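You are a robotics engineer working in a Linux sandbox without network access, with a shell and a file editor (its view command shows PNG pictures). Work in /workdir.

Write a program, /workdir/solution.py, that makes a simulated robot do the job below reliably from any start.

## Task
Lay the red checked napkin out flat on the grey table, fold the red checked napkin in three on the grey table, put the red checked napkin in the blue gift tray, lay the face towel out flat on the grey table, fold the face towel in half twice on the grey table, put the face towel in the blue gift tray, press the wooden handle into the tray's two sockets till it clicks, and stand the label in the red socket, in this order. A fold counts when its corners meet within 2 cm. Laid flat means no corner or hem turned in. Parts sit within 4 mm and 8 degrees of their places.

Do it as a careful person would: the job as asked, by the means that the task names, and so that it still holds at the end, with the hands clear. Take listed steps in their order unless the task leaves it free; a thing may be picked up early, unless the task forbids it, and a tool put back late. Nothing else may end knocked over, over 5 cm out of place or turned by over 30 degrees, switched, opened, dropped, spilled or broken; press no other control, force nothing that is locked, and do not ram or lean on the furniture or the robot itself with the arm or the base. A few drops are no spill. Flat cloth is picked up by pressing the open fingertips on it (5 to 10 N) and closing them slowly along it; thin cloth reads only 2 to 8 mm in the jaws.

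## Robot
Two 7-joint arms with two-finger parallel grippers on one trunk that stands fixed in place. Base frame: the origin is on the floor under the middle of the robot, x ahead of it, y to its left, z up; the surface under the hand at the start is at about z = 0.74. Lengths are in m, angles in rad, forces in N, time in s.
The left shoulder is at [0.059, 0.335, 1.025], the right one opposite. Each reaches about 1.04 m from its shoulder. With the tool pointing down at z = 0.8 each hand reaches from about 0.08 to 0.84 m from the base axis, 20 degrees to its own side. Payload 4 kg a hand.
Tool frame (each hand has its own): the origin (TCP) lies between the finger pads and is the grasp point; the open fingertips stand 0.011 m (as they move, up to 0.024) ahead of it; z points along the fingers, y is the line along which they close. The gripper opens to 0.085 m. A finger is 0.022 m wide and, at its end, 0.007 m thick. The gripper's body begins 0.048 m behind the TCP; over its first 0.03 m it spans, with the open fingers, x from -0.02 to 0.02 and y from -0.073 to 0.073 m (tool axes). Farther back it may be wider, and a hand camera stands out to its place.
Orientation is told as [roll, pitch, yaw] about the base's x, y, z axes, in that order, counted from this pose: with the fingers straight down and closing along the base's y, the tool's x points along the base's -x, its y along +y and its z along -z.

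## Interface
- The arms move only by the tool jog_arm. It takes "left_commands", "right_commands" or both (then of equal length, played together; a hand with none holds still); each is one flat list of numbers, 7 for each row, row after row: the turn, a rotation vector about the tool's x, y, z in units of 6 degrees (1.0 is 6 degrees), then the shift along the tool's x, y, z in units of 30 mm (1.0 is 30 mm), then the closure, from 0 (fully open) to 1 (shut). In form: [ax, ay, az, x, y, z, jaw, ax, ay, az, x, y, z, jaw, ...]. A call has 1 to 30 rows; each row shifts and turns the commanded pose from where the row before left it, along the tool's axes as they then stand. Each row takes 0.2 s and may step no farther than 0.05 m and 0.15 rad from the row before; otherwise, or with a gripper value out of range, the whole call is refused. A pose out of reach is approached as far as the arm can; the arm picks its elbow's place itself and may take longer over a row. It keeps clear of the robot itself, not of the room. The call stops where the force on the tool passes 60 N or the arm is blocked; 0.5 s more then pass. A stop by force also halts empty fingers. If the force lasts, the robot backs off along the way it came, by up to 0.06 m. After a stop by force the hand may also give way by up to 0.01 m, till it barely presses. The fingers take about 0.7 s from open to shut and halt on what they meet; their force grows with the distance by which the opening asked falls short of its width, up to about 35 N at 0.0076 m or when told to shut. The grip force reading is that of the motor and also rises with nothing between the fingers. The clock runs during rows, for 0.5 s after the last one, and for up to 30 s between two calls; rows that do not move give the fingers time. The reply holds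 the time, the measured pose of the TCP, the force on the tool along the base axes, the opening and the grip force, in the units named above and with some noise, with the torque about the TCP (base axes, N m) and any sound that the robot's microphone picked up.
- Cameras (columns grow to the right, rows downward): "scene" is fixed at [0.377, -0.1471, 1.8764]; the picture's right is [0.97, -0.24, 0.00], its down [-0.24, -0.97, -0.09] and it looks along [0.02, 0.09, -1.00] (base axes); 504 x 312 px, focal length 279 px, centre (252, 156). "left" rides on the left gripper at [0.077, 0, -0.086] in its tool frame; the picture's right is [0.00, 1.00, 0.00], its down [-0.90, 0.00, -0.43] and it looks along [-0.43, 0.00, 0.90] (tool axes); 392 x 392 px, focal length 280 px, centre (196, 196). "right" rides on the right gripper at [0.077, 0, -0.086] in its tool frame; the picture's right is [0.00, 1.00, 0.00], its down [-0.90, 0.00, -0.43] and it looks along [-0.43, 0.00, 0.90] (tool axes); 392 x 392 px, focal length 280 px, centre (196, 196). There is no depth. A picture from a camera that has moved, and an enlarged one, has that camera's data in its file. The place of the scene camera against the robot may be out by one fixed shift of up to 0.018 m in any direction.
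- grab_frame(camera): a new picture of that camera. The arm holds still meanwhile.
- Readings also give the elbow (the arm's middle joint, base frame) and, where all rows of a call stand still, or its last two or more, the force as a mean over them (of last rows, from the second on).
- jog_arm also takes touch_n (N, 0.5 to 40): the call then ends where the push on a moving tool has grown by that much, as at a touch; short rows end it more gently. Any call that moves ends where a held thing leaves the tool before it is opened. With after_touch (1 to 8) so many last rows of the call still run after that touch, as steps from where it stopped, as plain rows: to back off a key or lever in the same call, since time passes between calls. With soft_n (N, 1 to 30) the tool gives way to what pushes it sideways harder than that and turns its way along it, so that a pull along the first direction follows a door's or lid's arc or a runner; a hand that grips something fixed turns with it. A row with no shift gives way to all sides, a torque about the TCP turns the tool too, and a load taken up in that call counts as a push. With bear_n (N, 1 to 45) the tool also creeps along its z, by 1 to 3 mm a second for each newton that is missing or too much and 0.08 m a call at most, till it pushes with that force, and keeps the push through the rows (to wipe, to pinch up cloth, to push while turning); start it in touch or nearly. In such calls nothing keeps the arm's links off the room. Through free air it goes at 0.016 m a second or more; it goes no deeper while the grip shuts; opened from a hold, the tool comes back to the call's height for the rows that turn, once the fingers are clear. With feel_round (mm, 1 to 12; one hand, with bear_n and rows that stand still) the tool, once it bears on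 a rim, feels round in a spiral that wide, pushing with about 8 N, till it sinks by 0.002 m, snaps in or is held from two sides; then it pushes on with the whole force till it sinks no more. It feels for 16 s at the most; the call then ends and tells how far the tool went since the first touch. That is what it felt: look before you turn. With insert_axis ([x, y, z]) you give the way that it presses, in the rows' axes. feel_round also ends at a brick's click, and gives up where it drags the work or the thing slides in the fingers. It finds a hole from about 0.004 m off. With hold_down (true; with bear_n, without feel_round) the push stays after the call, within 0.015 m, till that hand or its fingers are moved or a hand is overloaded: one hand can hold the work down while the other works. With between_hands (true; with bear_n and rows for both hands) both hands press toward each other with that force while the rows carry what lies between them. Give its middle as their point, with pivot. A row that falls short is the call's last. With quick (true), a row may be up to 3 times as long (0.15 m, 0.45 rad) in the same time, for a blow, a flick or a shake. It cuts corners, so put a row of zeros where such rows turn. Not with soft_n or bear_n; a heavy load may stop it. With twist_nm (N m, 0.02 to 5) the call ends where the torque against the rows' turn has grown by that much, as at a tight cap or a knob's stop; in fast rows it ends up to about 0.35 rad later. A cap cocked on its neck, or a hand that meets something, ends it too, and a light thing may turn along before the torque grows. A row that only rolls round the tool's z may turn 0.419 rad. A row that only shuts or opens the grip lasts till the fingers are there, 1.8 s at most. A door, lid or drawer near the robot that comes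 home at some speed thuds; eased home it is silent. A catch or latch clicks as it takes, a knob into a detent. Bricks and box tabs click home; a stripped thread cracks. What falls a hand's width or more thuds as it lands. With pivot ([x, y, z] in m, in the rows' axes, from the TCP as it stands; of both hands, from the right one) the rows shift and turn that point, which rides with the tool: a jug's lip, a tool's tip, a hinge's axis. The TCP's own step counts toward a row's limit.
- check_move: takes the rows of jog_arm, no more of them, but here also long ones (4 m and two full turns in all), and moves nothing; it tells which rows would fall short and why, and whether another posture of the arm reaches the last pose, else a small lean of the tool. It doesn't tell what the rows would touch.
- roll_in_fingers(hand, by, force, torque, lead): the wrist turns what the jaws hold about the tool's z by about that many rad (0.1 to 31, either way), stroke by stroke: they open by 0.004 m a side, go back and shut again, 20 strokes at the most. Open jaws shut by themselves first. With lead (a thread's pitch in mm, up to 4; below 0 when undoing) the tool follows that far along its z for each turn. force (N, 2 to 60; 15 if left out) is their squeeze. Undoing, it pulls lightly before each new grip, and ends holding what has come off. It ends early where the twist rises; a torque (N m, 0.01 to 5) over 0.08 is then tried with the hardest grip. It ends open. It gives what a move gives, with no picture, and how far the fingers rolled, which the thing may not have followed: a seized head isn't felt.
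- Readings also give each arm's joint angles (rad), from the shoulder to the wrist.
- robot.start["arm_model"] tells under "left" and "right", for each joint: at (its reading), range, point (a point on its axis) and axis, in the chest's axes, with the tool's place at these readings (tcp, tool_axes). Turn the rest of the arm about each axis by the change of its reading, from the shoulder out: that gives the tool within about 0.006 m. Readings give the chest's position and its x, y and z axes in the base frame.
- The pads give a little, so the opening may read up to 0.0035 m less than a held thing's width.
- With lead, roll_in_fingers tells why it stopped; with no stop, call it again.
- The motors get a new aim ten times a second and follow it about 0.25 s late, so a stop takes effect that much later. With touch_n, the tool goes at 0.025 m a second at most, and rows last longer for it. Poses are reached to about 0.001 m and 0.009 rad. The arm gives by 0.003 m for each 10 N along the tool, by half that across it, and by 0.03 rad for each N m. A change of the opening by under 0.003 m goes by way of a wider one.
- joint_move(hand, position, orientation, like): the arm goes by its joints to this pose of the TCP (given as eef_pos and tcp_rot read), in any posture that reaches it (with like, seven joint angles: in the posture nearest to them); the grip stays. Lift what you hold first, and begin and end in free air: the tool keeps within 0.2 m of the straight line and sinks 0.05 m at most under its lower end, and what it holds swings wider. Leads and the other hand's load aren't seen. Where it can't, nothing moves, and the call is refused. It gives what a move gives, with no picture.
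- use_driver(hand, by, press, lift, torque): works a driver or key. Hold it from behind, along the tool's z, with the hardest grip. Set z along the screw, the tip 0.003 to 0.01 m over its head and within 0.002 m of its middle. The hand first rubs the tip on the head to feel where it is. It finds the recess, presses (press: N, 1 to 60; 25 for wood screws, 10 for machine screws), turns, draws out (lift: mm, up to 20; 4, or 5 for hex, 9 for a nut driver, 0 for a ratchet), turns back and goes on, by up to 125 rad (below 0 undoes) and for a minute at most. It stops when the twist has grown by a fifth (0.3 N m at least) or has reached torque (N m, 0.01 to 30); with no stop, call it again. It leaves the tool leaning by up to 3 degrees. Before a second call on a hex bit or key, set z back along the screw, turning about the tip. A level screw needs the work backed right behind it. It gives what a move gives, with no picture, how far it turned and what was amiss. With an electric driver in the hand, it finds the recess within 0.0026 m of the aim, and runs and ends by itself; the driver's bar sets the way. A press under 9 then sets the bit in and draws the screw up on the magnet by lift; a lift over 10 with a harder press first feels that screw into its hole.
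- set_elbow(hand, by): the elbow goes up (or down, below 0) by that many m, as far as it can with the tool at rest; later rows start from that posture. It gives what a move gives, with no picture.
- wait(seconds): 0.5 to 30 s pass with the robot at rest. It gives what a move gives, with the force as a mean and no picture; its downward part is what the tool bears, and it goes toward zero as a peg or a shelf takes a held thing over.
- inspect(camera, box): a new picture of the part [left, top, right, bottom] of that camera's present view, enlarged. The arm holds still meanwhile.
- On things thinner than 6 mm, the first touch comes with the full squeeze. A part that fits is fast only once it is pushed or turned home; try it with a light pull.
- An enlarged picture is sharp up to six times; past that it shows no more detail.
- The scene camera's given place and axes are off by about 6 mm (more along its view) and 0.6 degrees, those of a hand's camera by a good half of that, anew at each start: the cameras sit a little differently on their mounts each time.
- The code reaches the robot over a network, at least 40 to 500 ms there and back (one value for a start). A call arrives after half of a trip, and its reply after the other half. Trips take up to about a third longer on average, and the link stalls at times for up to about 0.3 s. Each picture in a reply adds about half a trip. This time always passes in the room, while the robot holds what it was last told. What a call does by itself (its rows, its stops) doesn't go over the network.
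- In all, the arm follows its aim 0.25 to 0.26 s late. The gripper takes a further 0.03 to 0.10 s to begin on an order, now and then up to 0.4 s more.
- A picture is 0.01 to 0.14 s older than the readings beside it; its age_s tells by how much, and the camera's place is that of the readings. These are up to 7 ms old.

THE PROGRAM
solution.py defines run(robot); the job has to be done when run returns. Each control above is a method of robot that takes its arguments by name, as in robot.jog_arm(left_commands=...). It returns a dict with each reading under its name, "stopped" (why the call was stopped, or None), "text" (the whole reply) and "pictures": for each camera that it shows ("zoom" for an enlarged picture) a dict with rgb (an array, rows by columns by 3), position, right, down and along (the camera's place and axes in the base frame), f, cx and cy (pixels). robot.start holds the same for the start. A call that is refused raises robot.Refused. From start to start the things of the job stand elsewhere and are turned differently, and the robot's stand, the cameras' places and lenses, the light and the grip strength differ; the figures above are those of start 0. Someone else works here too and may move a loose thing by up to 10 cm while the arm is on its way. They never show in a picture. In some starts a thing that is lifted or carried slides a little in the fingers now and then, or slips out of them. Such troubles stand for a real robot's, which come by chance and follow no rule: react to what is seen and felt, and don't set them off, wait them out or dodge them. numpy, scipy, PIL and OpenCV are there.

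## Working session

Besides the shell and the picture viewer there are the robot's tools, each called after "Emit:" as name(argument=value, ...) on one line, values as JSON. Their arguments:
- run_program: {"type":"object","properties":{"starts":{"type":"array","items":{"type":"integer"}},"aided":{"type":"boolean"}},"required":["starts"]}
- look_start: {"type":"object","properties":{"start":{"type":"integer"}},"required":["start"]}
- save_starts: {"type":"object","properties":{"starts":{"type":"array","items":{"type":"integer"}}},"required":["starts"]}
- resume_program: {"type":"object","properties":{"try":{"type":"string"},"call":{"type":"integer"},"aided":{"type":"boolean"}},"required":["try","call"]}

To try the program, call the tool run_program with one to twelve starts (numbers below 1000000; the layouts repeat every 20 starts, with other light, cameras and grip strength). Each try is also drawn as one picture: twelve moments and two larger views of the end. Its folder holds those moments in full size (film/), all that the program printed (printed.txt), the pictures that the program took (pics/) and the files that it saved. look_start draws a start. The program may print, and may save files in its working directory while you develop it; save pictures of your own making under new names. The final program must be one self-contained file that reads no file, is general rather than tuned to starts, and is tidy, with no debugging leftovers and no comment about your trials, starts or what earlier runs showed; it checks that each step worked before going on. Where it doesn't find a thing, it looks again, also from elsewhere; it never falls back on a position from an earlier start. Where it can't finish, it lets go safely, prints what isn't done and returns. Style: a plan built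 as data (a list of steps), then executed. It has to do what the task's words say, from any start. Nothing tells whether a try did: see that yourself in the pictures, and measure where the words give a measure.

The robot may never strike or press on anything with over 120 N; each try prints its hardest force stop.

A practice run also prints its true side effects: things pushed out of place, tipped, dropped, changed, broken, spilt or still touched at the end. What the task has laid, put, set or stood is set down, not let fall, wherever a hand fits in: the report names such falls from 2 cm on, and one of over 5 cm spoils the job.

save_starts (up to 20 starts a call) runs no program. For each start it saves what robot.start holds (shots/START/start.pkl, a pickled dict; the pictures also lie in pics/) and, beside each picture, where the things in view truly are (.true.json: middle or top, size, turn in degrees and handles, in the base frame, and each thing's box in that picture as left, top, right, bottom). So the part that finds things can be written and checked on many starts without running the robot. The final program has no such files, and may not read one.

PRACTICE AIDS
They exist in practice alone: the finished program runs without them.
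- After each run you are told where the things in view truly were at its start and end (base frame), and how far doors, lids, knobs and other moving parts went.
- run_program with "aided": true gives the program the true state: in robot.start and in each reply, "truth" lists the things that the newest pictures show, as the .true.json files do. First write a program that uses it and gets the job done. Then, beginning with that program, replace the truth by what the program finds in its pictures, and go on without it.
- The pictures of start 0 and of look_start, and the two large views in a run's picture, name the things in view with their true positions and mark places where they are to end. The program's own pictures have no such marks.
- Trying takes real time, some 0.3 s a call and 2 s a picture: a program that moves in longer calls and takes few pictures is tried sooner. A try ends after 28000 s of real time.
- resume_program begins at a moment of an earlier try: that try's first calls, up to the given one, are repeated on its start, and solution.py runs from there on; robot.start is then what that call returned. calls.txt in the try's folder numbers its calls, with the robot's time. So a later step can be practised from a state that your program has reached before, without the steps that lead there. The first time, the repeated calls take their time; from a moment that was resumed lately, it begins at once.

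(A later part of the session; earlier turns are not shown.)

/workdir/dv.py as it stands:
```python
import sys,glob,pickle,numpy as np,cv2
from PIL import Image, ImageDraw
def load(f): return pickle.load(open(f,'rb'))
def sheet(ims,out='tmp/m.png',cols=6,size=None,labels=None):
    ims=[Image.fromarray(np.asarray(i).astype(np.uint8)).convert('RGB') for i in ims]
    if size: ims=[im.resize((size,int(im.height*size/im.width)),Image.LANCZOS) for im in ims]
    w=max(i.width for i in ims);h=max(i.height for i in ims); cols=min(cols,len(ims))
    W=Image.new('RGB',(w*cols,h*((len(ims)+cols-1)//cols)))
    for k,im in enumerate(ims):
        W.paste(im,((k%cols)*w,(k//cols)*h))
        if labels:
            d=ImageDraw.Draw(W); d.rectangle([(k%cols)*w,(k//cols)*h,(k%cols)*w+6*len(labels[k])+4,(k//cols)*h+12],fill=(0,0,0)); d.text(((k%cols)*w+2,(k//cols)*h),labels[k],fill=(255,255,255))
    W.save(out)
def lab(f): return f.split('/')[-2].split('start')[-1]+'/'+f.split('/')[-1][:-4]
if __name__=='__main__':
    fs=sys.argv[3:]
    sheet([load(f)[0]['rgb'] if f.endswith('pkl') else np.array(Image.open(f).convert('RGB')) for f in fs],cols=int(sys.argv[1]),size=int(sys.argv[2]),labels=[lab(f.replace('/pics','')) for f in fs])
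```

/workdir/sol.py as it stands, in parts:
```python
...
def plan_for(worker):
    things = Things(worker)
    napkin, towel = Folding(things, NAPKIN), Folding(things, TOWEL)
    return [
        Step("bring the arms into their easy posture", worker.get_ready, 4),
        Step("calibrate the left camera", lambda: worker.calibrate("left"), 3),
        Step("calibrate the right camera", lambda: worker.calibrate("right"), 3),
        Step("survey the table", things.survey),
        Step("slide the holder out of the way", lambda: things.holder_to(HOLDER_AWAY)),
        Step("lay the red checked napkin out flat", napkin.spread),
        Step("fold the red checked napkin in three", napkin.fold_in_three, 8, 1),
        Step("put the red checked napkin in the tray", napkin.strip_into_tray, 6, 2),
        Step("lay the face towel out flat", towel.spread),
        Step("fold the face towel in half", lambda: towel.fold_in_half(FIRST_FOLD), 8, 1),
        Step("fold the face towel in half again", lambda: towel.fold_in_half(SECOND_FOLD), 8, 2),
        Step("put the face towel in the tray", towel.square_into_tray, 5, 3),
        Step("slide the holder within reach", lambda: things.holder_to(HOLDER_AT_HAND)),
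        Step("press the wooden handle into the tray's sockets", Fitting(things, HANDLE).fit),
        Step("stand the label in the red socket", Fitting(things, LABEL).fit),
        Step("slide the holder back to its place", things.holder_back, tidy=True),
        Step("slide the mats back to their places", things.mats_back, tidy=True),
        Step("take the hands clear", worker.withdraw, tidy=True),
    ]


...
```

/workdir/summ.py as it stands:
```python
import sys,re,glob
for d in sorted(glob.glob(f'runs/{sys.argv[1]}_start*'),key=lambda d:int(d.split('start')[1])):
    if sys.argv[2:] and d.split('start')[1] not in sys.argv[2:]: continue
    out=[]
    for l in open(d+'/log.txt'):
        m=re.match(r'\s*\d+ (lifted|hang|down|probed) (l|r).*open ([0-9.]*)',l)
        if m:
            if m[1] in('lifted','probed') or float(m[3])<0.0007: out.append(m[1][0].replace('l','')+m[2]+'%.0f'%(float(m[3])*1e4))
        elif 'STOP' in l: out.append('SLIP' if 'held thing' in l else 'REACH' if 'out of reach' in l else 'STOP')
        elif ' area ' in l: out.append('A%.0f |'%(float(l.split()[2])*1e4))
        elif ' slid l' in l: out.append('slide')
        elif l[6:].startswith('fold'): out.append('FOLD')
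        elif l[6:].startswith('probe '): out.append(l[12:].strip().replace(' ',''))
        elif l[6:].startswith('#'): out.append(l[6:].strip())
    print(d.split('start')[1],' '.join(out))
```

```bash
cd /workdir; python3 summ.py 029 | sed 's/#step //g; s/calibrate the [a-z]* camera//g; s/the red checked //g' | cut -c1-2600; tail -qn1 runs/029_start*/log.txt | cut -c1-60
```

```text
104 0 bring the arms into their easy posture 20  50  104 survey the table 142 slide the holder out of the way slide 168 lay napkin out flat A123 | l33 A171 | l34 r19 A236 | r19 A193 | l19 r0 r14 A180 | l17 A238 | l27 r1 r1 r0 A237 | l14 r18 A325 | l14 r24 A555 | #slide slide A631 | #rub43 True #rub9 True A649 | l22 r19 A625 | #slide slide A665 | #rub45 True A665 | l23 r21 A611 | #slide slide A670 | #rub39 True A667 | l21 r19 #flip A602 | #rub18 True A618 | l21 r18 A662 | #slide slide A690 | 764 fold napkin in three FOLD l17 r16 # hems [-0.0044, 0.0066] A217 | #shape (3, 1) [-19.0, -1.0, 4.0, 14.0] 11 #top 73 #end 74 #end 75 #failed the corners of napkin do not meet 807 lay napkin out flat l24 r30 A267 | l25 r21 A265 | l25 r16 A319 | l21 r15 A448 | l20 r17 A573 | #slide slide A660 | #rub9 True A656 | l18 r17 A630 | #slide slide A685 | 1085 fold napkin in three FOLD l15 r17 # hems [0.0047, 0.0044] A228 | #shape (3, 1) [-8.0, 2.0, -3.0, 6.0] 11 #top 99 #end 100 #end 101 1124 put napkin in the tray FOLD l40 r27 A207 | #shape (3, 1) [-24.0, 11.0, -24.0, 1.0] 12 #top 105 #end 106 #end 107 #failed the corners of napkin do not meet 1177 lay napkin out flat r10 A194 | l19 r25 A224 | l19 A188 | r19 A202 | r23 A202 | l24 A202 | r24 A232 | l20 A224 | l31 A182 | l17 A225 | l20 A280 | l24 r16 A377 | l22 r19 A501 | l21 r18 A564 | #slide slide A629 | #rub16 True #rub9 True #rub17 True A643 | #rub9 True #rub12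 True A654 | l26 r20 #flip A548 | #rub11 True A547 | l19 r18 A662 | #slide slide A682 | l21 r18 A654 | #slide slide A683 | #rub14 True A685 | 1931 fold napkin in three FOLD l24 r15 # hems [0.0064, 0.0074] A218 | #shape (3, 1) [-11.0, -5.0, -6.0, 8.0] 8 #top 159 #end 160 #end 161 1971 put napkin in the tray FOLD l33 r28 A188 | #shape (3, 1) [-18.0, -11.0, -11.0, -2.0] 10 #top 165 #end 166 #end 167 2024 lay the face towel out flat A386 | #failed the face towel does not come to lie flat 2030 slide the holder back to its place slide 2065 slide the mats back to their places 2070 take the hands clear
120 0 bring the arms into their easy posture 6  37  86 survey the table 123 slide the holder out of the way slide 149 lay napkin out flat A127 | l25 A159 | l2 l15 A251 | l25 r34 A233 | l38 r22 A216 | r14 A288 | l34 r17 SLIP hr0 A197 | l22 r42 SLIP hr0 A173 | r40 A194 | l33 A179 | l16 A234 | l23 r14 A454 | l20 r21 A576 | #slide slide A639 | #rub9 True #rub11 True A636 | l18 r19 A634 | #slide slide A666 | l20 r19 A641 | #slide slide A661 | #rub9 True A665 | l21 r22 A635 | #slide slide A667 | l19 r16 A648 | #slide slide A676 | 840 fold napkin in three FOLD l24 r16 # hems [-0.0001, 0.0106] A228 | #shape (3, 1) [-4.0, -3.0, -2.0, 8.0] 12 #top 79 #end 80 #end 81 878 put napkin in the tray FOLD l33 r35 A197 | #shape (3, 1) [-14.0, -7.0, -8.0, 2.0] 14 #top 85 #end 86 #end 87 931 lay the face towel out flat A373 | l1 l41 A472 | l38 r36 A736 | #slide slide A772 | 1030 fold the face towel in half FOLD l42 r45 A385 | #shape (2, 1) [-8.0, -1.0, -5.0, 8.0] 10 #top 100 1052 fold the face towel in half again FOLD l67 r67 A190 | #shape (2, 2) [-5.0, -5.0, -4.0, 0.0] 5 #top 102 #stack 103 1082 put the face towel in the tray FOLD r101 A185 | #shape (2, 2) [-9.0, -6.0, -3.0, -1.0] 7 #top 107 #stack 108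 1121 slide the holder within reach slide 1146 press the wooden handle into the tray's sockets r68 #heard ['heard: snap'] 1204 stand the label in the red socket r46 1274 slide the holder back to its place 1298 slide the mats back to their places 1316 take the hands clear #end 1321.6
121 0 bring the arms into their easy posture 6  35  89 survey the table 120 slide the holder out of the way slide 146 lay napkin out flat A131 | l27 A165 | l22 A233 | l25 r22 A242 | r17 A261 | l30 r33 A349 | l13 r20 A519 | l20 r20 A555 | #slide slide A621 | l21 r18 A655 | #slide slide A680 | 471 fold napkin in three FOLD l15 r17 # hems [0.0083, 0.0038] A225 | #shape (3, 1) [-11.0, -2.0, 1.0, 8.0] 6 #top 53 #end 54 #end 55 508 put napkin in the tray FOLD l28 r42 A194 | #shape (3, 1) [-16.0, -1.0, -15.0, -7.0] 10 #top 59 #end 60 #end 61 565 lay the face towel out flat A363 | SLIP l0 l29 SLIP hl0 A258 | l39 SLIP hl2 A161 | l0 l3 l36 A305 | l73 r29 A526 | l36 r41 A757 | 736 fold the face towel in half FOLD l35 r38 A388 | #shape (2, 1) [-6.0, -0.0, -4.0, 8.0] 12 #top 81 758 fold the face towel in half again FOLD l81 r75 A192 | #shape (2, 2) [-4.0, -3.0, -2.0, -1.0] 8 #top 83 #stack 84 790 put the face towel in the tray FOLD r88 A199 | #shape (2, 2) [-7.0, -6.0, 7.0, 12.0] 20 #top 88 #stack 89 827 slide the holder within reach slide 853 press the wooden handle into the tray's sockets r67 #heard ['heard: snap'] 916 stand the label in the red socket r29 980 slide the holder back to its place 1009 slide the mats back to their places 1012 take the hands clear #end 1017.2
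122 0 bring the arms into their easy posture 6  33  80 survey the table 116 slide the holder out of the way slide 141 lay napkin out flat A134 | l21 A231 | l4 r25 l28 SLIP hl2 A348 | l19 r17 A581 | #slide slide A674 | #rub27 True #rub18 True A673 | #rub26 True #rub27 True A673 | l21 r21 #flip A612 | #rub16 True A616 | l18 r18 A601 | #slide slide A680 | #rub19 True #rub14 True A261 | l24 A331 | l22 r29 A524 | l18 r21 A616 | #slide slide A657 | #rub16 True A664 | #rub10 True #rub9 True A674 | l21 r22 A679 | #slide slide A697 | 688 fold napkin in three FOLD l21 r20 # hems [0.0051, 0.0044] A223 | #shape (3, 1) [-9.0, -6.0, 1.0, 10.0] 4 #top 74 #end 75 #end 76 722 put napkin in the tray FOLD l31 r93 A202 | #shape (3, 1) [-9.0, -8.0, -13.0, -8.0] 10 #top 80 #end 81 #end 82 771 lay the face towel out flat A394 | l36 A409 | l31 r32 A506 | l44 r40 A767 | #slide slide A779 | 888 fold the face towel in half FOLD l42 r41 A398 | #shape (2, 1) [-5.0, 2.0, 1.0, 8.0] 12 #top 98 909 fold the face towel in half again FOLD l51 r72 l44 A385 | #shape (2, 1) [-1.0, 0.0, -12.0, 1.0] 15 #top 100 FOLD l102 r101 A195 | #shape (2, 2) [-7.0, -6.0, 3.0, 4.0] 9 #top 102 #stack 103 974 put the face towel in the tray FOLD r141 A193 | #shape (2, 2) [-12.0, -9.0, 2.0, 17.0] 12 #top 107 #stack 108 1010 slide the holder within reach slide 1033 press the wooden handle into the tray's sockets r66 #failed the wooden handle is not to be seen in the fingers 1078 press the wooden handle into the tray's sockets #failed the wooden handle is not to be had from the holder 1144 slide the holder back to its place 1166 slide the mats back to their places 1169 take the hands clear
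125 0 bring the arms into their easy posture 7  38  90 survey the table 122 slide the holder out of the way slide 159 lay napkin out flat A135 | l15 A243 | l18 r19 A355 | l21 r23 A637 | #slide slide A673 | #rub14 True #rub24 True A674 | #rub9 True A669 | l20 r22 #flip A563 | l25 r21 A632 | #slide slide A675 | #rub19 True #rub10 True #rub9 True A686 | l20 r17 A677 | #slide slide A690 | 529 fold napkin in three FOLD l22 r20 # hems [0.0049, 0.005] A244 | #shape (3, 1) [1.0, 2.0, -3.0, 6.0] 5 #top 59 #end 60 #end 61 567 put napkin in the tray FOLD l105 r31 A182 | #shape (3, 1) [-21.0, -11.0, -17.0, -11.0] 12 #top 65 #end 66 #end 67 620 lay the face towel out flat A382 | l42 A406 | SLIP l6 r0 r44 hl6 A410 | SLIP l0 r34 SLIP l0 l26 SLIP hl0 A456 | l31 r0 r54 SLIP hl0 A313 | l45 r31 A766 | #slide slide A776 | 848 fold the face towel in half FOLD l43 r33 A394 | #shape (2, 1) [-2.0, -0.0, -2.0, 4.0] 10 #top 86 871 fold the face towel in half again FOLD l63 r76 A195 | #shape (2, 2) [-5.0, -4.0, 0.0, 3.0] 6 #top 88 #stack 89 902 put the face towel in the tray FOLD r103 A187 | #shape (2, 2) [-8.0, -8.0, -4.0, 5.0] 5 #top 93 #stack 94 940 slide the holder within reach slide 967 press the wooden handle into the tray's sockets r67 #heard ['heard: snap'] 1042 stand the label in the red socket r48 1107 slide the holder back to its place 1138 slide the mats back to their places 1142 take the hands clear #end 1146.7
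127 0 bring the arms into their easy posture 6  34  85 survey the table 116 slide the holder out of the way slide 140 lay napkin out flat A135 | l22 A205 | l32 r20 A278 | l22 r16 A462 | l19 r19 A429 | l20 r23 A567 | #slide slide A665 | #rub24 True #rub9 True A668 | l18 r22 #flip A553 | #rub15 True A554 | l17 r21 A638 | #slide slide A691 | #rub17 True A691 | l22 r15 #flip A599 | #rub13 True A611 | l18 r21 A646 | #slide slide A681 | 564 fold napkin in three FOLD l18 r21 # hems [0.0108, 0.0089] A213 | #shape (3, 1) [-12.0, -9.0, -4.0, 14.0] 6 #top 66 #end 67 #end 68 598 put napkin in the tray FOLD l36 r28 A182 | #shape (3, 1) [-18.0, -9.0, -9.0, -3.0] 14 #top 72 #end 73 #end 74 647 lay the face towel out flat A355 | l2 l1 l1 A357 | SLIP l0 l42 SLIP hl0 A183 | r70 A328 | l48 r33 A528 | l72 r32 A601 | l43 r39 A770 | #slide slide A782 | 858 fold the face towel in half FOLD l63 r40 A394 | #shape (2, 1) [-3.0, -2.0, -2.0, 9.0] 9 #top 96 879 fold the face towel in half again FOLD l64 r81 A196 | #shape (2, 2) [-5.0, -4.0, 1.0, 4.0] 7 #top 98 #stack 99 908 put the face towel in the tray FOLD r98 A191 | #shape (2, 2) [-11.0, -5.0, 3.0, 4.0] 13 #top 103 #stack 104 944 slide the holder within reach slide 968 press the wooden handle into the tray's sockets r67 #heard ['heard: snap'] 1020 stand the label in the red socket r49 1082 slide the holder back to its place 1104 slide the mats back to their places 1107 take the hands clear #end 1111.5
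130 0 bring the arms into their easy posture 7  34  82 survey the table 117 slide the holder out of the way slide 141 lay napkin out flat A165 | l24 A196 | l16 r16 A384 | l29 r16 A398 | l17 r20 A597 | #slide slide A651 | l8 r23 dl4 A657 | #slide slide A682 | #rub9 True A682 | l17 r23 A674 | #slide slide A698 | 417 fold napkin in three FOLD l21 r19 # hems [0.004, 0.0102] A236 | #shape (3, 1) [-5.0, 2.0, 0.0, 6.0] 7 #top 54 #end 55 #end 56 452 put napkin in the tray FOLD l32 r43 A209 | #shape (3, 1) [-7.0, 0.0, -13.0, 2.0] 15 #top 60 #end 61 #end 62 502 lay the face towel out flat A394 | l31 A368 | l45 r33 A442 | l36 r39 A750 | #slide slide A768 | 620 fold the face towel in half FOLD l39 r47 A389 | #shape (2, 1) [-4.0, -1.0, -1.0, 1.0] 8 #top 78 641 fold the face towel in half again FOLD l91 r77 A193 | #shape (2, 2) [-5.0, -2.0, -0.0, -0.0] 5 #top 80 #stack 81 669 put the face towel in the tray FOLD r136 A195 | #shape (2, 2) [-10.0, -4.0, 3.0, 8.0] 11 #top 85 #stack 86 705 slide the holder within reach slide 728 press the wooden handle into the tray's sockets r68 #heard ['heard: snap'] 782 stand the label in the red socket r51 844 slide the holder back to its place 870 slide the mats back to their places 874 take the hands clear #end 879.5
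131 0 bring the arms into their easy posture 6  37  85 survey the table 128 slide the holder out of the way slide 153 lay napkin out flat A143 | l32 A169 | SLIP r0 r26 A224 | l19 r17 A381 | l20 r36 A574 | #slide slide A630 | #rub13 True #rub34 True #rub11 True A657 | l15 r20 A666 | #slide slide A682 | #rub31 True A678 | l25 r19 A644 | #slide slide A681 | #rub29 True A679 | l25 r23 #flip A622 | #rub28 True A627 | l18 r21 A693 | #slide slide A708 | 608 fold napkin in three FOLD l17 r21 # hems [0.0049, 0.0016] A223 | #shape (3, 1) [-9.0, -5.0, -1.0, 9.0] 6 #top 66 #end 67 #end 68 647 put napkin in the tray FOLD l60 r87 A205 | #shape (3, 1) [-14.0, -3.0, -10.0, 2.0] 9 #top 72 #end 73 #end 74 700 lay the face towel out flat A357 | SLIP l0 l56 A348 | l40 r42 A717 | #slide slide A758 | #rub26 True A766 | 816 fold the face towel in half FOLD l36 r39 A388 | #shape (2, 1) [-3.0, -1.0, -5.0, 2.0] 8 #top 89 838 fold the face towel in half again FOLD l68 r76 A195 | #shape (2, 2) [-6.0, -2.0, -0.0, 2.0] 4 #top 91 #stack 92 869 put the face towel in the tray FOLD r97 A180 | #shape (2, 2) [-11.0, -7.0, -6.0, -2.0] 5 #top 96 #stack 97 914 slide the holder within reach slide 941 press the wooden handle into the tray's sockets r68 #heard ['heard: snap'] 1000 stand the label in the red socket r49 1067 slide the holder back to its place 1090 slide the mats back to their places 1094 take the hands clear #end 1099.1
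132 0 bring the arms into their easy posture 6  35  90 survey the table 135 slide the holder out of the way slide 159 lay napkin out flat A137 | l22 A145 | l22 A239 | l22 r13 SLIP A310 | l22 r18 A283 | l20 r19 A532 | l24 r18 A660 | #slide slide A685 | 395 fold napkin in three FOLD l24 r22 # hems [0.001, 0.0047] A229 | #shape (3, 1) [-5.0, -3.0, -2.0, 5.0] 7 #top 48 #end 49 #end 50 430 put napkin in the tray FOLD l36 r33 A201 | #shape (3, 1) [-15.0, -3.0, -17.0, -1.0] 15 #top 54 #end 55 #end 56 492 lay the face towel out flat A359 | l55 A366 | l43 r67 A714 | #slide slide A772 | 581 fold the face towel in half FOLD l39 r49 A386 | #shape (2, 1) [-6.0, -2.0, -6.0, 5.0] 8 #top 69 602 fold the face towel in half again FOLD l78 r79 A193 | #shape (2, 2) [-7.0, -3.0, -0.0, 1.0] 4 #top 71 #stack 72 631 put the face towel in the tray FOLD r104 A187 | #shape (2, 2) [-7.0, -5.0, -5.0, 2.0] 6 #top 76 #stack 77 669 slide the holder within reach slide 693 press the wooden handle into the tray's sockets r69 #heard ['heard: snap'] 746 stand the label in the red socket r47 824 slide the holder back to its place 852 slide the mats back to their places 855 take the hands clear #end 860.0
134 0 bring the arms into their easy posture 6  34  80 survey the table 109 slide the holder out of the way slide 133 lay napkin out flat A132 | l29 A149 | l20 A258 | l21 r20 A456 | l20 r0 r15 A622 | #slide slide A654 | #rub23 True #rub16 True A662 | l20 r38 #flip A599 | l22 r21 A690 | 380 fold napkin in three FOLD l15 r17 # hems [0.0074, 0.02] A212 | #shape (3, 1) [-15.0, -9.0, -6.0, 6.0] 11 #top 50 #end 51 #end 52 415 put napkin in the tray FOLD l20 r37 l33 A172 | #shape (3, 1) [-25.0, -17.0, -16.0, -14.0] 11 #top 56 #end 57 #end 58 #failed the corners of napkin do not meet 476 lay napkin out flat r17 A248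 | l18 r19 A195 | r14 A290 | l46 r17 A335 | l21 r11 A527 | l22 r15 A629 | #slide slide A652 | #rub10 True #rub13 True A668 | l19 r24 A680 | #slide slide A692 | #rub11 True A693 | 799 fold napkin in three FOLD l19 r13 # hems [0.0021, 0.003] hr1 #failed napkin slipped out of the fingers 824 lay napkin out flat A228 | l24 r0 r19 A265 | l19 r20 A505 | l21 r12 A613 | #slide slide A673 | #rub10 True A681 | 966 fold napkin in three FOLD l16 r22 # hems [0.008, 0.0047] A229 | #shape (3, 1) [-13.0, 4.0, -1.0, 11.0] 8 #top 99 #end 100 #end 101 1001 put napkin in the tray FOLD l46 r31 A189 | #shape (3, 1) [-18.0, -15.0, -14.0, -12.0] 9 #top 105 #end 106 #end 107 1050 lay the face towel out flat A382 | l1 l24 SLIP A289 | l2 l46 A345 | l40 r40 A279 | l34 r44 A743 | #slide slide A776 | 1220 fold the face towel in half FOLD l38 r40 A393 | #shape (2, 1) [-3.0, 0.0, 0.0, 2.0] 7 #top 125 1242 fold the face towel in half again FOLD l47 r76 l44 A376 | #shape (2, 1) [-0.0, -0.0, -17.0, -3.0] 12 #top 127 #failed the corners of the face towel do not meet 1280 lay the face towel out flat l71 r32 A397 | l31 r52 A754 | 1351 fold the face towel in half FOLD l56 r34 A376 | #shape (2, 1) [-4.0, -2.0, -11.0, -0.0] 12 #top 133 1373 fold the face towel in half again FOLD l59 r72 A190 | #shape (2, 2) [-6.0, -4.0, -2.0, -1.0] 5 #top 135 #stack 136 1402 put the face towel in the tray FOLD r96 A192 | #shape (2, 2) [-7.0, -6.0, 3.0, 3.0] 14 #top 140 #stack 141 1438 slide the holder within reach slide 1463 press the wooden handle into the tray's sockets #failed the wooden handle is not to be had from the holder 1520 press the wooden handle into the tray's sockets #failed the wooden handle is not to be had from the holder 1576 slide the holder back to its place #failed the holder does not slide to where it should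 1659 slide the mats back to their places 1662 take the hands clear
136 0 bring the arms into their easy posture 7  41  98 survey the table 142 slide the holder out of the way slide 170 lay napkin out flat A134 | l28 A205 | l32 r16 SLIP hr0 A198 | l19 r21 A318 | l20 r20 A562 | #slide slide A613 | #rub10 True #rub9 True #rub48 True A618 | #rub33 True A651 | l20 r25 A674 | 450 fold napkin in three FOLD l17 r15 # hems [-0.0003, 0.0038] A225 | #shape (3, 1) [-6.0, -4.0, -8.0, 16.0] 12 #top 49 #end 50 #end 51 492 put napkin in the tray FOLD l33 r27 A182 | #shape (3, 1) [-18.0, -16.0, -7.0, -3.0] 9 #top 55 #end 56 #end 57 548 lay the face towel out flat A379 | SLIP l1 SLIP l0 l36 SLIP hl3 A311 | l23 SLIP hl0 A413 | l62 r37 A404 | l39 r76 A405 | l39 r28 A767 | 743 fold the face towel in half #failed the face towel is not to be pinched with all its layers 746 lay the face towel out flat 746 fold the face towel in half #failed the face towel is not to be pinched with all its layers 748 lay the face towel out flat 748 fold the face towel in half #failed the face towel is not to be pinched with all its layers 751 lay the face towel out flat 751 fold the face towel in half #failed the face towel is not to be pinched with all its layers 753 lay the face towel out flat 753 fold the face towel in half #failed the face towel is not to be pinched with all its layers 755 lay the face towel out flat 755 fold the face towel in half #failed the face towel is not to be pinched with all its layers 757 lay the face towel out flat 757 fold the face towel in half #failed the face towel is not to be pinched with all its layers 759 lay the face towel out flat 759 fold the face towel in half #failed the face towel is not to be pinched with all its layers 762 slide the holder back to its place slide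 788 slide the mats back to their places 792 take the hands clear
137 0 bring the arms into their easy posture 7  34  90 survey the table 133 slide the holder out of the way slide 157 lay napkin out flat A127 | l32 A156 | l18 A296 | l24 r20 A610 | #slide slide A683 | #rub17 True A680 | l19 r22 #flip A574 | #rub18 True #rub14 True A589 | l21 r25 A657 | #slide slide A696 | 398 fold napkin in three FOLD l20 r20 # hems [0.0056, 0.0025] A237 | #shape (3, 1) [-3.0, 0.0, 2.0, 11.0] 10 #top 52 #end 53 #end 54 433 put napkin in the tray FOLD l32 r29 A200 | #shape (3, 1) [-11.0, -11.0, -7.0, 3.0] 10 #top 58 #end 59 #end 60 483 lay the face towel out flat A363 | SLIP l0 l24 SLIP hl0 A260 | SLIP l0 r1 l47 r2 r34 A306 | l0 r40 l37 A754 | #slide slide A776 | 625 fold the face towel in half FOLD l41 r40 A392 | #shape (2, 1) [-6.0, 1.0, 1.0, 3.0] 7 #top 76 646 fold the face towel in half again FOLD l64 r80 A195 | #shape (2, 2) [-4.0, -2.0, -1.0, 1.0] 5 #top 78 #stack 79 674 put the face towel in the tray FOLD r153 A181 | #shape (2, 2) [-12.0, -10.0, -2.0, 1.0] 16 #top 83 #stack 84 715 slide the holder within reach slide 739 press the wooden handle into the tray's sockets r69 #heard ['heard: snap'] 791 stand the label in the red socket r48 841 slide the holder back to its place 863 slide the mats back to their places 866 take the hands clear #end 870.5
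 5743 #step 2070 take the hands clear
 3576 #end 1321.6
 2741 #end 1017.2
 2987 #step 1169 take the hands clear
 2871 #end 1146.7
 2974 #end 1111.5
 2356 #end 879.5
 2881 #end 1099.1
 2252 #end 860.0
 4466 #step 1662 take the hands clear
 2287 #step 792 take the hands clear
 2389 #end 870.5
```

View /workdir/runs/029_start130/film.png

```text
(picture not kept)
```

```bash
cd /workdir; awk '/slide the holder within reach/{f=1} f' runs/029_start122/log.txt | cut -c1-230; echo; awk '/slide the holder within reach/{f=1} f' runs/029_start134/log.txt | cut -c1-230 | head -n 40; echo; grep -B6 -A3 -m1 "fold the face towel in half" runs/029_start136/log.txt | cut -c1-230; ls runs/029_start122/v*.pkl | tail -n 1;  ls runs/029_start134/v*.pkl | tail -n 1; ls runs/029_start136/v*.pkl | tail -n 1
```

```text
 2818 #step 1010 slide the holder within reach
 2823 block [0.7638, -0.1095] -89.2952 0.3111 0.048
 2823 cmp trimmings holder [0.7638, -0.1095] no truth
 2831 gripped left t 1022.3 p [0.759, -0.025, 0.789, 0.009, -0.77, 0.004] err [-4.1, -2.3, -6.2, -3.3, 10.0, 4.0] F [0.3, -3.2, 2.4] open 0.0139 q [0.7, 1.1, 0.2, 1.2, 1.0, 0.4, 1.6]  
 2831 gripped right t 1022.3 p [0.764, -0.246, 0.794, 0.019, -0.779, -0.012] err [-1.2, -2.1, -0.8, 6.7, 1.0, -12.0] F [-0.6, 1.9, 0.3] open 0.0145 q [-0.3, 1.1, -0.8, 1.7, 2.2, 0.7, 1.4]  
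 2838 slid left t 1025.9 p [0.607, -0.025, 0.79, -0.007, -0.773, 0.003] err [-3.4, -0.9, -5.1, -7.0, 7.0, 3.0] F [0.8, -4.4, 1.5] open 0.0139 q [1.2, 1.0, 0.7, 1.7, 1.1, 0.0, 1.1]  
 2838 slid right t 1025.9 p [0.61, -0.246, 0.796, 0.012, -0.778, -0.014] err [-0.5, -0.8, 0.7, 12.0, 2.0, -14.0] F [-0.5, 3.2, -2.4] open 0.0145 q [-0.4, 1.1, -0.9, 2.2, 2.4, 1.1, 1.0]  
 2847 block [0.6188, -0.1112] -90.3359 0.3113 0.0635
 2847 cmp trimmings holder [0.6115, -0.1111] no truth
 2847 #step 1033 press the wooden handle into the tray's sockets
 2852 block [0.4973, -0.4077] 178.068 0.3535 0.1953
 2852 cmp gift tray [0.4973, -0.4077] no truth
 2855 socket 452 107 [0.4938, -0.5179] [0.4944, -0.5176] [0.4936, -0.5181]
 2858 socket 459 106 [0.5013, -0.2969] [0.5012, -0.2974] [0.501, -0.2973]
 2862 block [0.618, -0.1115] -90.0 0.3115 0.0621
 2862 cmp trimmings holder [0.6114, -0.1115] no truth
 2868 gripped right t 1054.2 p [0.611, -0.137, 0.884, -1.579, -0.007, -0.005] err [-0.3, -1.4, -1.6, -8.2, -7.0, -5.0] F [0.0, 0.1, 0.2] open 0.0066 q [-0.1, 1.0, -0.9, 1.2, 0.7, 1.3, 0.8]  
 2871 lifted right t 1056.0 p [0.611, -0.137, 0.92, -1.579, -0.007, -0.005] err [-0.6, -1.8, -1.3, -8.2, -7.0, -5.0] F [-0.4, 1.0, 0.5] open 0.0066 q [-0.0, 0.9, -0.9, 1.1, 0.7, 1.4, 0.8]  
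 2897 #failed the wooden handle is not to be seen in the fingers
 2902 #step 1078 press the wooden handle into the tray's sockets
 2909 straightened left t 1088.7 p [0.42, 0.4, 1.08, 0.798, 0.101, -0.005] err [0.0, 0.0, 0.0, 0.0, 0.0, 0.0] F [0.0, -0.1, 0.5] open 0.085 q [-0.5, 0.2, -0.3, 1.5, 0.0, 1.5, 2.5]  
 2915 block [0.4974, -0.4076] 178.0832 0.3537 0.1958
 2915 cmp gift tray [0.4974, -0.4076] no truth
 2918 socket 454 104 [0.4938, -0.5179] [0.4941, -0.5177] [0.4937, -0.518]
 2921 socket 456 106 [0.5013, -0.2969] [0.5012, -0.2976] [0.5011, -0.2972]
 2925 block [0.6111, -0.1106] -90.2893 0.3104 0.0482
 2925 cmp trimmings holder [0.6111, -0.1106] no truth
 2932 gripped right t 1108.6 p [0.61, -0.134, 0.888, -1.571, 0.002, 0.002] err [-1.3, 0.5, 1.6, 4.8, 2.0, 2.0] F [-1.0, 0.3, -0.7] open 0.0 q [-0.1, 1.0, -1.0, 1.2, 0.8, 1.3, 0.7]  
 2938 block [0.6109, -0.1104] -90.0584 0.3101 0.0484
 2938 cmp trimmings holder [0.6109, -0.1104] no truth
 2944 gripped right t 1123.9 p [0.609, -0.133, 0.887, -1.566, 0.005, 0.002] err [-1.8, 1.3, 1.0, 5.8, 5.0, 2.0] F [-0.4, 0.2, 0.9] open 0.0 q [-0.1, 1.0, -1.0, 1.2, 0.8, 1.3, 0.7]  
 2951 block [0.6111, -0.1106] -90.3291 0.3107 0.0483
 2951 cmp trimmings holder [0.6111, -0.1106] no truth
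 2957 gripped right t 1139.2 p [0.61, -0.134, 0.888, -1.574, 0.002, 0.002] err [-0.7, 0.3, 1.6, 2.5, 2.0, 2.0] F [-0.9, 1.1, -0.4] open 0.0 q [-0.1, 1.0, -1.0, 1.2, 0.8, 1.3, 0.7]  
 2959 #failed the wooden handle is not to be had from the holder
 2960 #step 1144 slide the holder back to its place
 2964 block [0.6109, -0.1106] -90.0 0.3104 0.0483
 2964 cmp trimmings holder [0.6109, -0.1106] no truth
 2972 gripped right t 1155.8 p [0.61, -0.109, 0.767, -1.564, 0.002, -0.002] err [-0.8, 1.7, 2.0, 6.8, 2.0, -2.0] F [0.3, -1.0, 0.4] open 0.0501 q [-0.0, 1.1, -0.9, 1.2, 0.9, 1.1, 0.6]  
 2977 slid right t 1158.9 p [0.718, -0.109, 0.767, -1.147, 0.0, 0.0] err [-1.1, 2.4, 2.0, 5.5, 0.0, 0.0] F [-0.2, 0.5, -0.4] open 0.0501 q [0.1, 1.3, -1.0, 0.6, 0.9, 1.4, 1.4]  
 2983 block [0.719, -0.1103] -66.0638 0.3113 0.0482
 2983 cmp trimmings holder [0.719, -0.1103] no truth
 2983 #step 1166 slide the mats back to their places
 2987 cmp woven table mat [0.3874, 0.1557] no truth
 2987 cmp woven table mat [0.6496, 0.1631] no truth
 2987 #step 1169 take the hands clear

 4238 #step 1438 slide the holder within reach
 4243 block [0.7639, -0.1089] -89.406 0.311 0.0477
 4243 cmp trimmings holder [0.7639, -0.1089] no truth
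 4250 gripped left t 1451.0 p [0.763, -0.023, 0.789, -0.007, -0.777, 0.024] err [-0.4, -0.3, -5.7, -17.4, 3.0, 24.0] F [0.6, -2.8, 0.2] open 0.014 q [0.7, 1.1, 0.1, 1.2, 1.1, 0.4, 1.5]  
 4250 gripped right t 1451.0 p [0.765, -0.243, 0.791, 0.019, -0.77, -0.01] err [-0.6, -0.0, -4.0, 8.6, 10.0, -10.0] F [-0.7, 2.7, 1.6] open 0.0148 q [-0.3, 1.1, -0.8, 1.7, 2.1, 0.7, 1.3]  
 4255 slid left t 1454.7 p [0.608, -0.022, 0.789, -0.012, -0.773, 0.019] err [-2.2, 1.6, -5.9, -12.0, 7.0, 19.0] F [-0.3, -5.8, -0.8] open 0.014 q [1.2, 1.0, 0.6, 1.7, 1.4, 0.1, 0.9]  
 4255 slid right t 1454.7 p [0.609, -0.243, 0.792, 0.012, -0.771, -0.01] err [-1.0, 1.9, -2.5, 12.0, 9.0, -10.0] F [-0.6, 6.5, 1.5] open 0.0148 q [-0.3, 1.0, -0.9, 2.2, 2.4, 1.0, 0.9]  
 4265 block [0.6055, -0.111] -89.9061 0.3101 0.0484
 4265 cmp trimmings holder [0.6055, -0.111] no truth
 4265 #step 1463 press the wooden handle into the tray's sockets
 4270 block [0.4971, -0.4037] 177.1878 0.3535 0.1956
 4270 cmp gift tray [0.4971, -0.4037] no truth
 4273 socket 446 106 [0.4918, -0.5138] [0.4922, -0.5135] [0.4916, -0.514]
 4276 socket 479 95 [0.5022, -0.2929] [0.5029, -0.2919] [0.5025, -0.2933]
 4280 block [0.606, -0.1109] -90.1211 0.3106 0.0484
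 4280 cmp trimmings holder [0.606, -0.1109] no truth
 4286 gripped right t 1484.6 p [0.605, -0.138, 0.884, -1.573, 0.0, -0.009] err [-1.3, -3.3, -2.2, -0.1, 0.0, -9.0] F [-0.5, 0.0, 0.0] open 0.0003 q [-0.0, 0.9, -0.8, 1.2, 0.7, 1.3, 0.8]  
 4292 block [0.6057, -0.1109] -89.8775 0.3104 0.0483
 4292 cmp trimmings holder [0.6057, -0.1109] no truth
 4298 gripped right t 1500.0 p [0.605, -0.138, 0.885, -1.569, -0.002, -0.012] err [-0.5, -3.5, -1.4, -0.3, -2.0, -12.0] F [-1.0, 0.8, 0.5] open 0.0002 q [-0.0, 0.9, -0.8, 1.2, 0.6, 1.3, 0.8]  
 4305 block [0.6056, -0.1106] -89.8199 0.3102 0.0483
 4305 cmp trimmings holder [0.6056, -0.1106] no truth
 4310 gripped right t 1515.6 p [0.605, -0.138, 0.883, -1.57, 0.0, -0.01] err [-0.8, -3.0, -2.9, -2.3, 0.0, -10.0] F [0.5, -0.3, 1.0] open 0.0 q [-0.0, 0.9, -0.8, 1.2, 0.7, 1.3, 0.8]  
 4312 #failed the wooden handle is not to be had from the holder
 4313 #step 1520 press the wooden handle into the tray's sockets
 4317 block [0.4974, -0.4034] 177.3162 0.3532 0.1953
 4317 cmp gift tray [0.4974, -0.4034] no truth
 4320 socket 449 109 [0.4915, -0.5136] [0.4921, -0.5134] [0.4923, -0.5138]
 4323 socket 468 107 [0.5018, -0.2928] [0.5028, -0.2923] [0.5026, -0.2931]
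 4327 block [0.6056, -0.1109] -90.1111 0.3106 0.0484
 4327 cmp trimmings holder [0.6056, -0.1109] no truth
 4333 gripped right t 1540.5 p [0.605, -0.138, 0.884, -1.576, 0.0, -0.016] err [-0.2, -3.1, -2.3, -3.3, 0.0, -16.0] F [1.1, 0.3, -0.2] open 0.0002 q [-0.0, 0.9, -0.9, 1.2, 0.7, 1.3, 0.8]  
 4340 block [0.6055, -0.111] -90.1328 0.3107 0.0483
 4340 cmp trimmings holder [0.6055, -0.111] no truth
 4345 gripped right t 1556.2 p [0.605, -0.139, 0.885, -1.578, 0.002, -0.011] err [-0.4, -3.6, -1.4, -4.9, 2.0, -11.0] F [0.2, -0.4, -0.8] open 0.0002 q [-0.1, 0.9, -0.9, 1.2, 0.7, 1.3, 0.8]  
 4354 block [0.6054, -0.1107] -90.1935 0.3102 0.0481
 4354 cmp trimmings holder [0.6054, -0.1107] no truth
 4360 gripped right t 1571.8 p [0.604, -0.137, 0.885, -1.581, 0.002, -0.011] err [-1.4, -2.7, -0.8, -6.8, 2.0, -11.0] F [0.3, -0.6, -0.1] open 0.0 q [-0.1, 0.9, -0.9, 1.2, 0.7, 1.3, 0.8]  
 4362 #failed the wooden handle is not to be had from the holder
 4363 #step 1576 slide the holder back to its place

 2139 stretched 0.1958 0.2049
 2145 hang left t 721.1 p [0.49, -0.023, 1.102, 1.573, 0.08, 0.005] err [0.2, 1.4, 0.6, 2.2, -17.6, 5.0] F [-0.2, -0.2, -0.6] open 0.0039 q [0.5, 0.6, -0.4, 0.9, 0.2, 1.6, 0.8]  
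 2145 hang right t 721.1 p [0.49, -0.227, 1.1, -1.578, 0.082, -0.007] err [0.0, -0.8, -1.0, -7.2, -15.6, -7.0] F [-0.1, -0.4, -0.3] open 0.0028 q [-0.5, 0.5, -1.1, 1.3, 0.4, 1.6, 1.0]  
 2181 down left t 730.1 p [0.662, -0.02, 0.774, 1.573, 0.086, -0.002] err [-0.1, 5.1, 0.3, 2.2, -11.6, -2.0] F [0.4, -2.8, 0.4] open 0.0039 q [0.4, 1.2, -0.4, 0.7, 0.3, 1.2, 1.0]  
 2181 down right t 730.1 p [0.661, -0.23, 0.772, -1.576, 0.088, -0.002] err [-1.0, -3.6, -1.3, -5.2, -9.6, -2.0] F [0.4, 3.8, 0.0] open 0.0028 q [-0.2, 1.1, -0.7, 1.2, 0.7, 1.1, 1.0]  
 2206 area 0.0767 len [0.2766, 0.2792, 0.2727, 0.2762] fault [0.0023, 0.004, 0.004, 0.0031] mid [0.5532, -0.1322] True
 2206 #step 743 fold the face towel in half
 2207 #failed the face towel is not to be pinched with all its layers
 2209 #step 746 lay the face towel out flat
 2209 #step 746 fold the face towel in half
runs/029_start122/v143.pkl
runs/029_start134/v178.pkl
runs/029_start136/v080.pkl
```

```bash
cd /workdir; cat > fv.py <<'E'
# usage: fv.py RUN COLS SIZE k:t0:t1 ...  (views by robot time)
import sys,pickle,glob
from dv import sheet
run,cols,size=sys.argv[1],int(sys.argv[2]),int(sys.argv[3]); ims=[];labs=[]
for a in sys.argv[4:]:
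    k,t0,t1=a.split(':')
    for f in sorted(glob.glob(f'runs/{run}_start{k}/v*.pkl')):
        v,r=pickle.load(open(f,'rb'))
        if float(t0)<=r['time']<=float(t1): ims.append(v['rgb']); labs.append(f"{k}/{f[-7:-4]} t{r['time']:.0f}")
sheet(ims,cols=cols,size=size,labels=labs)
E
python3 fv.py 029 6 290 122:1025:1076 134:1438:1480
```

```text
(no output)
```

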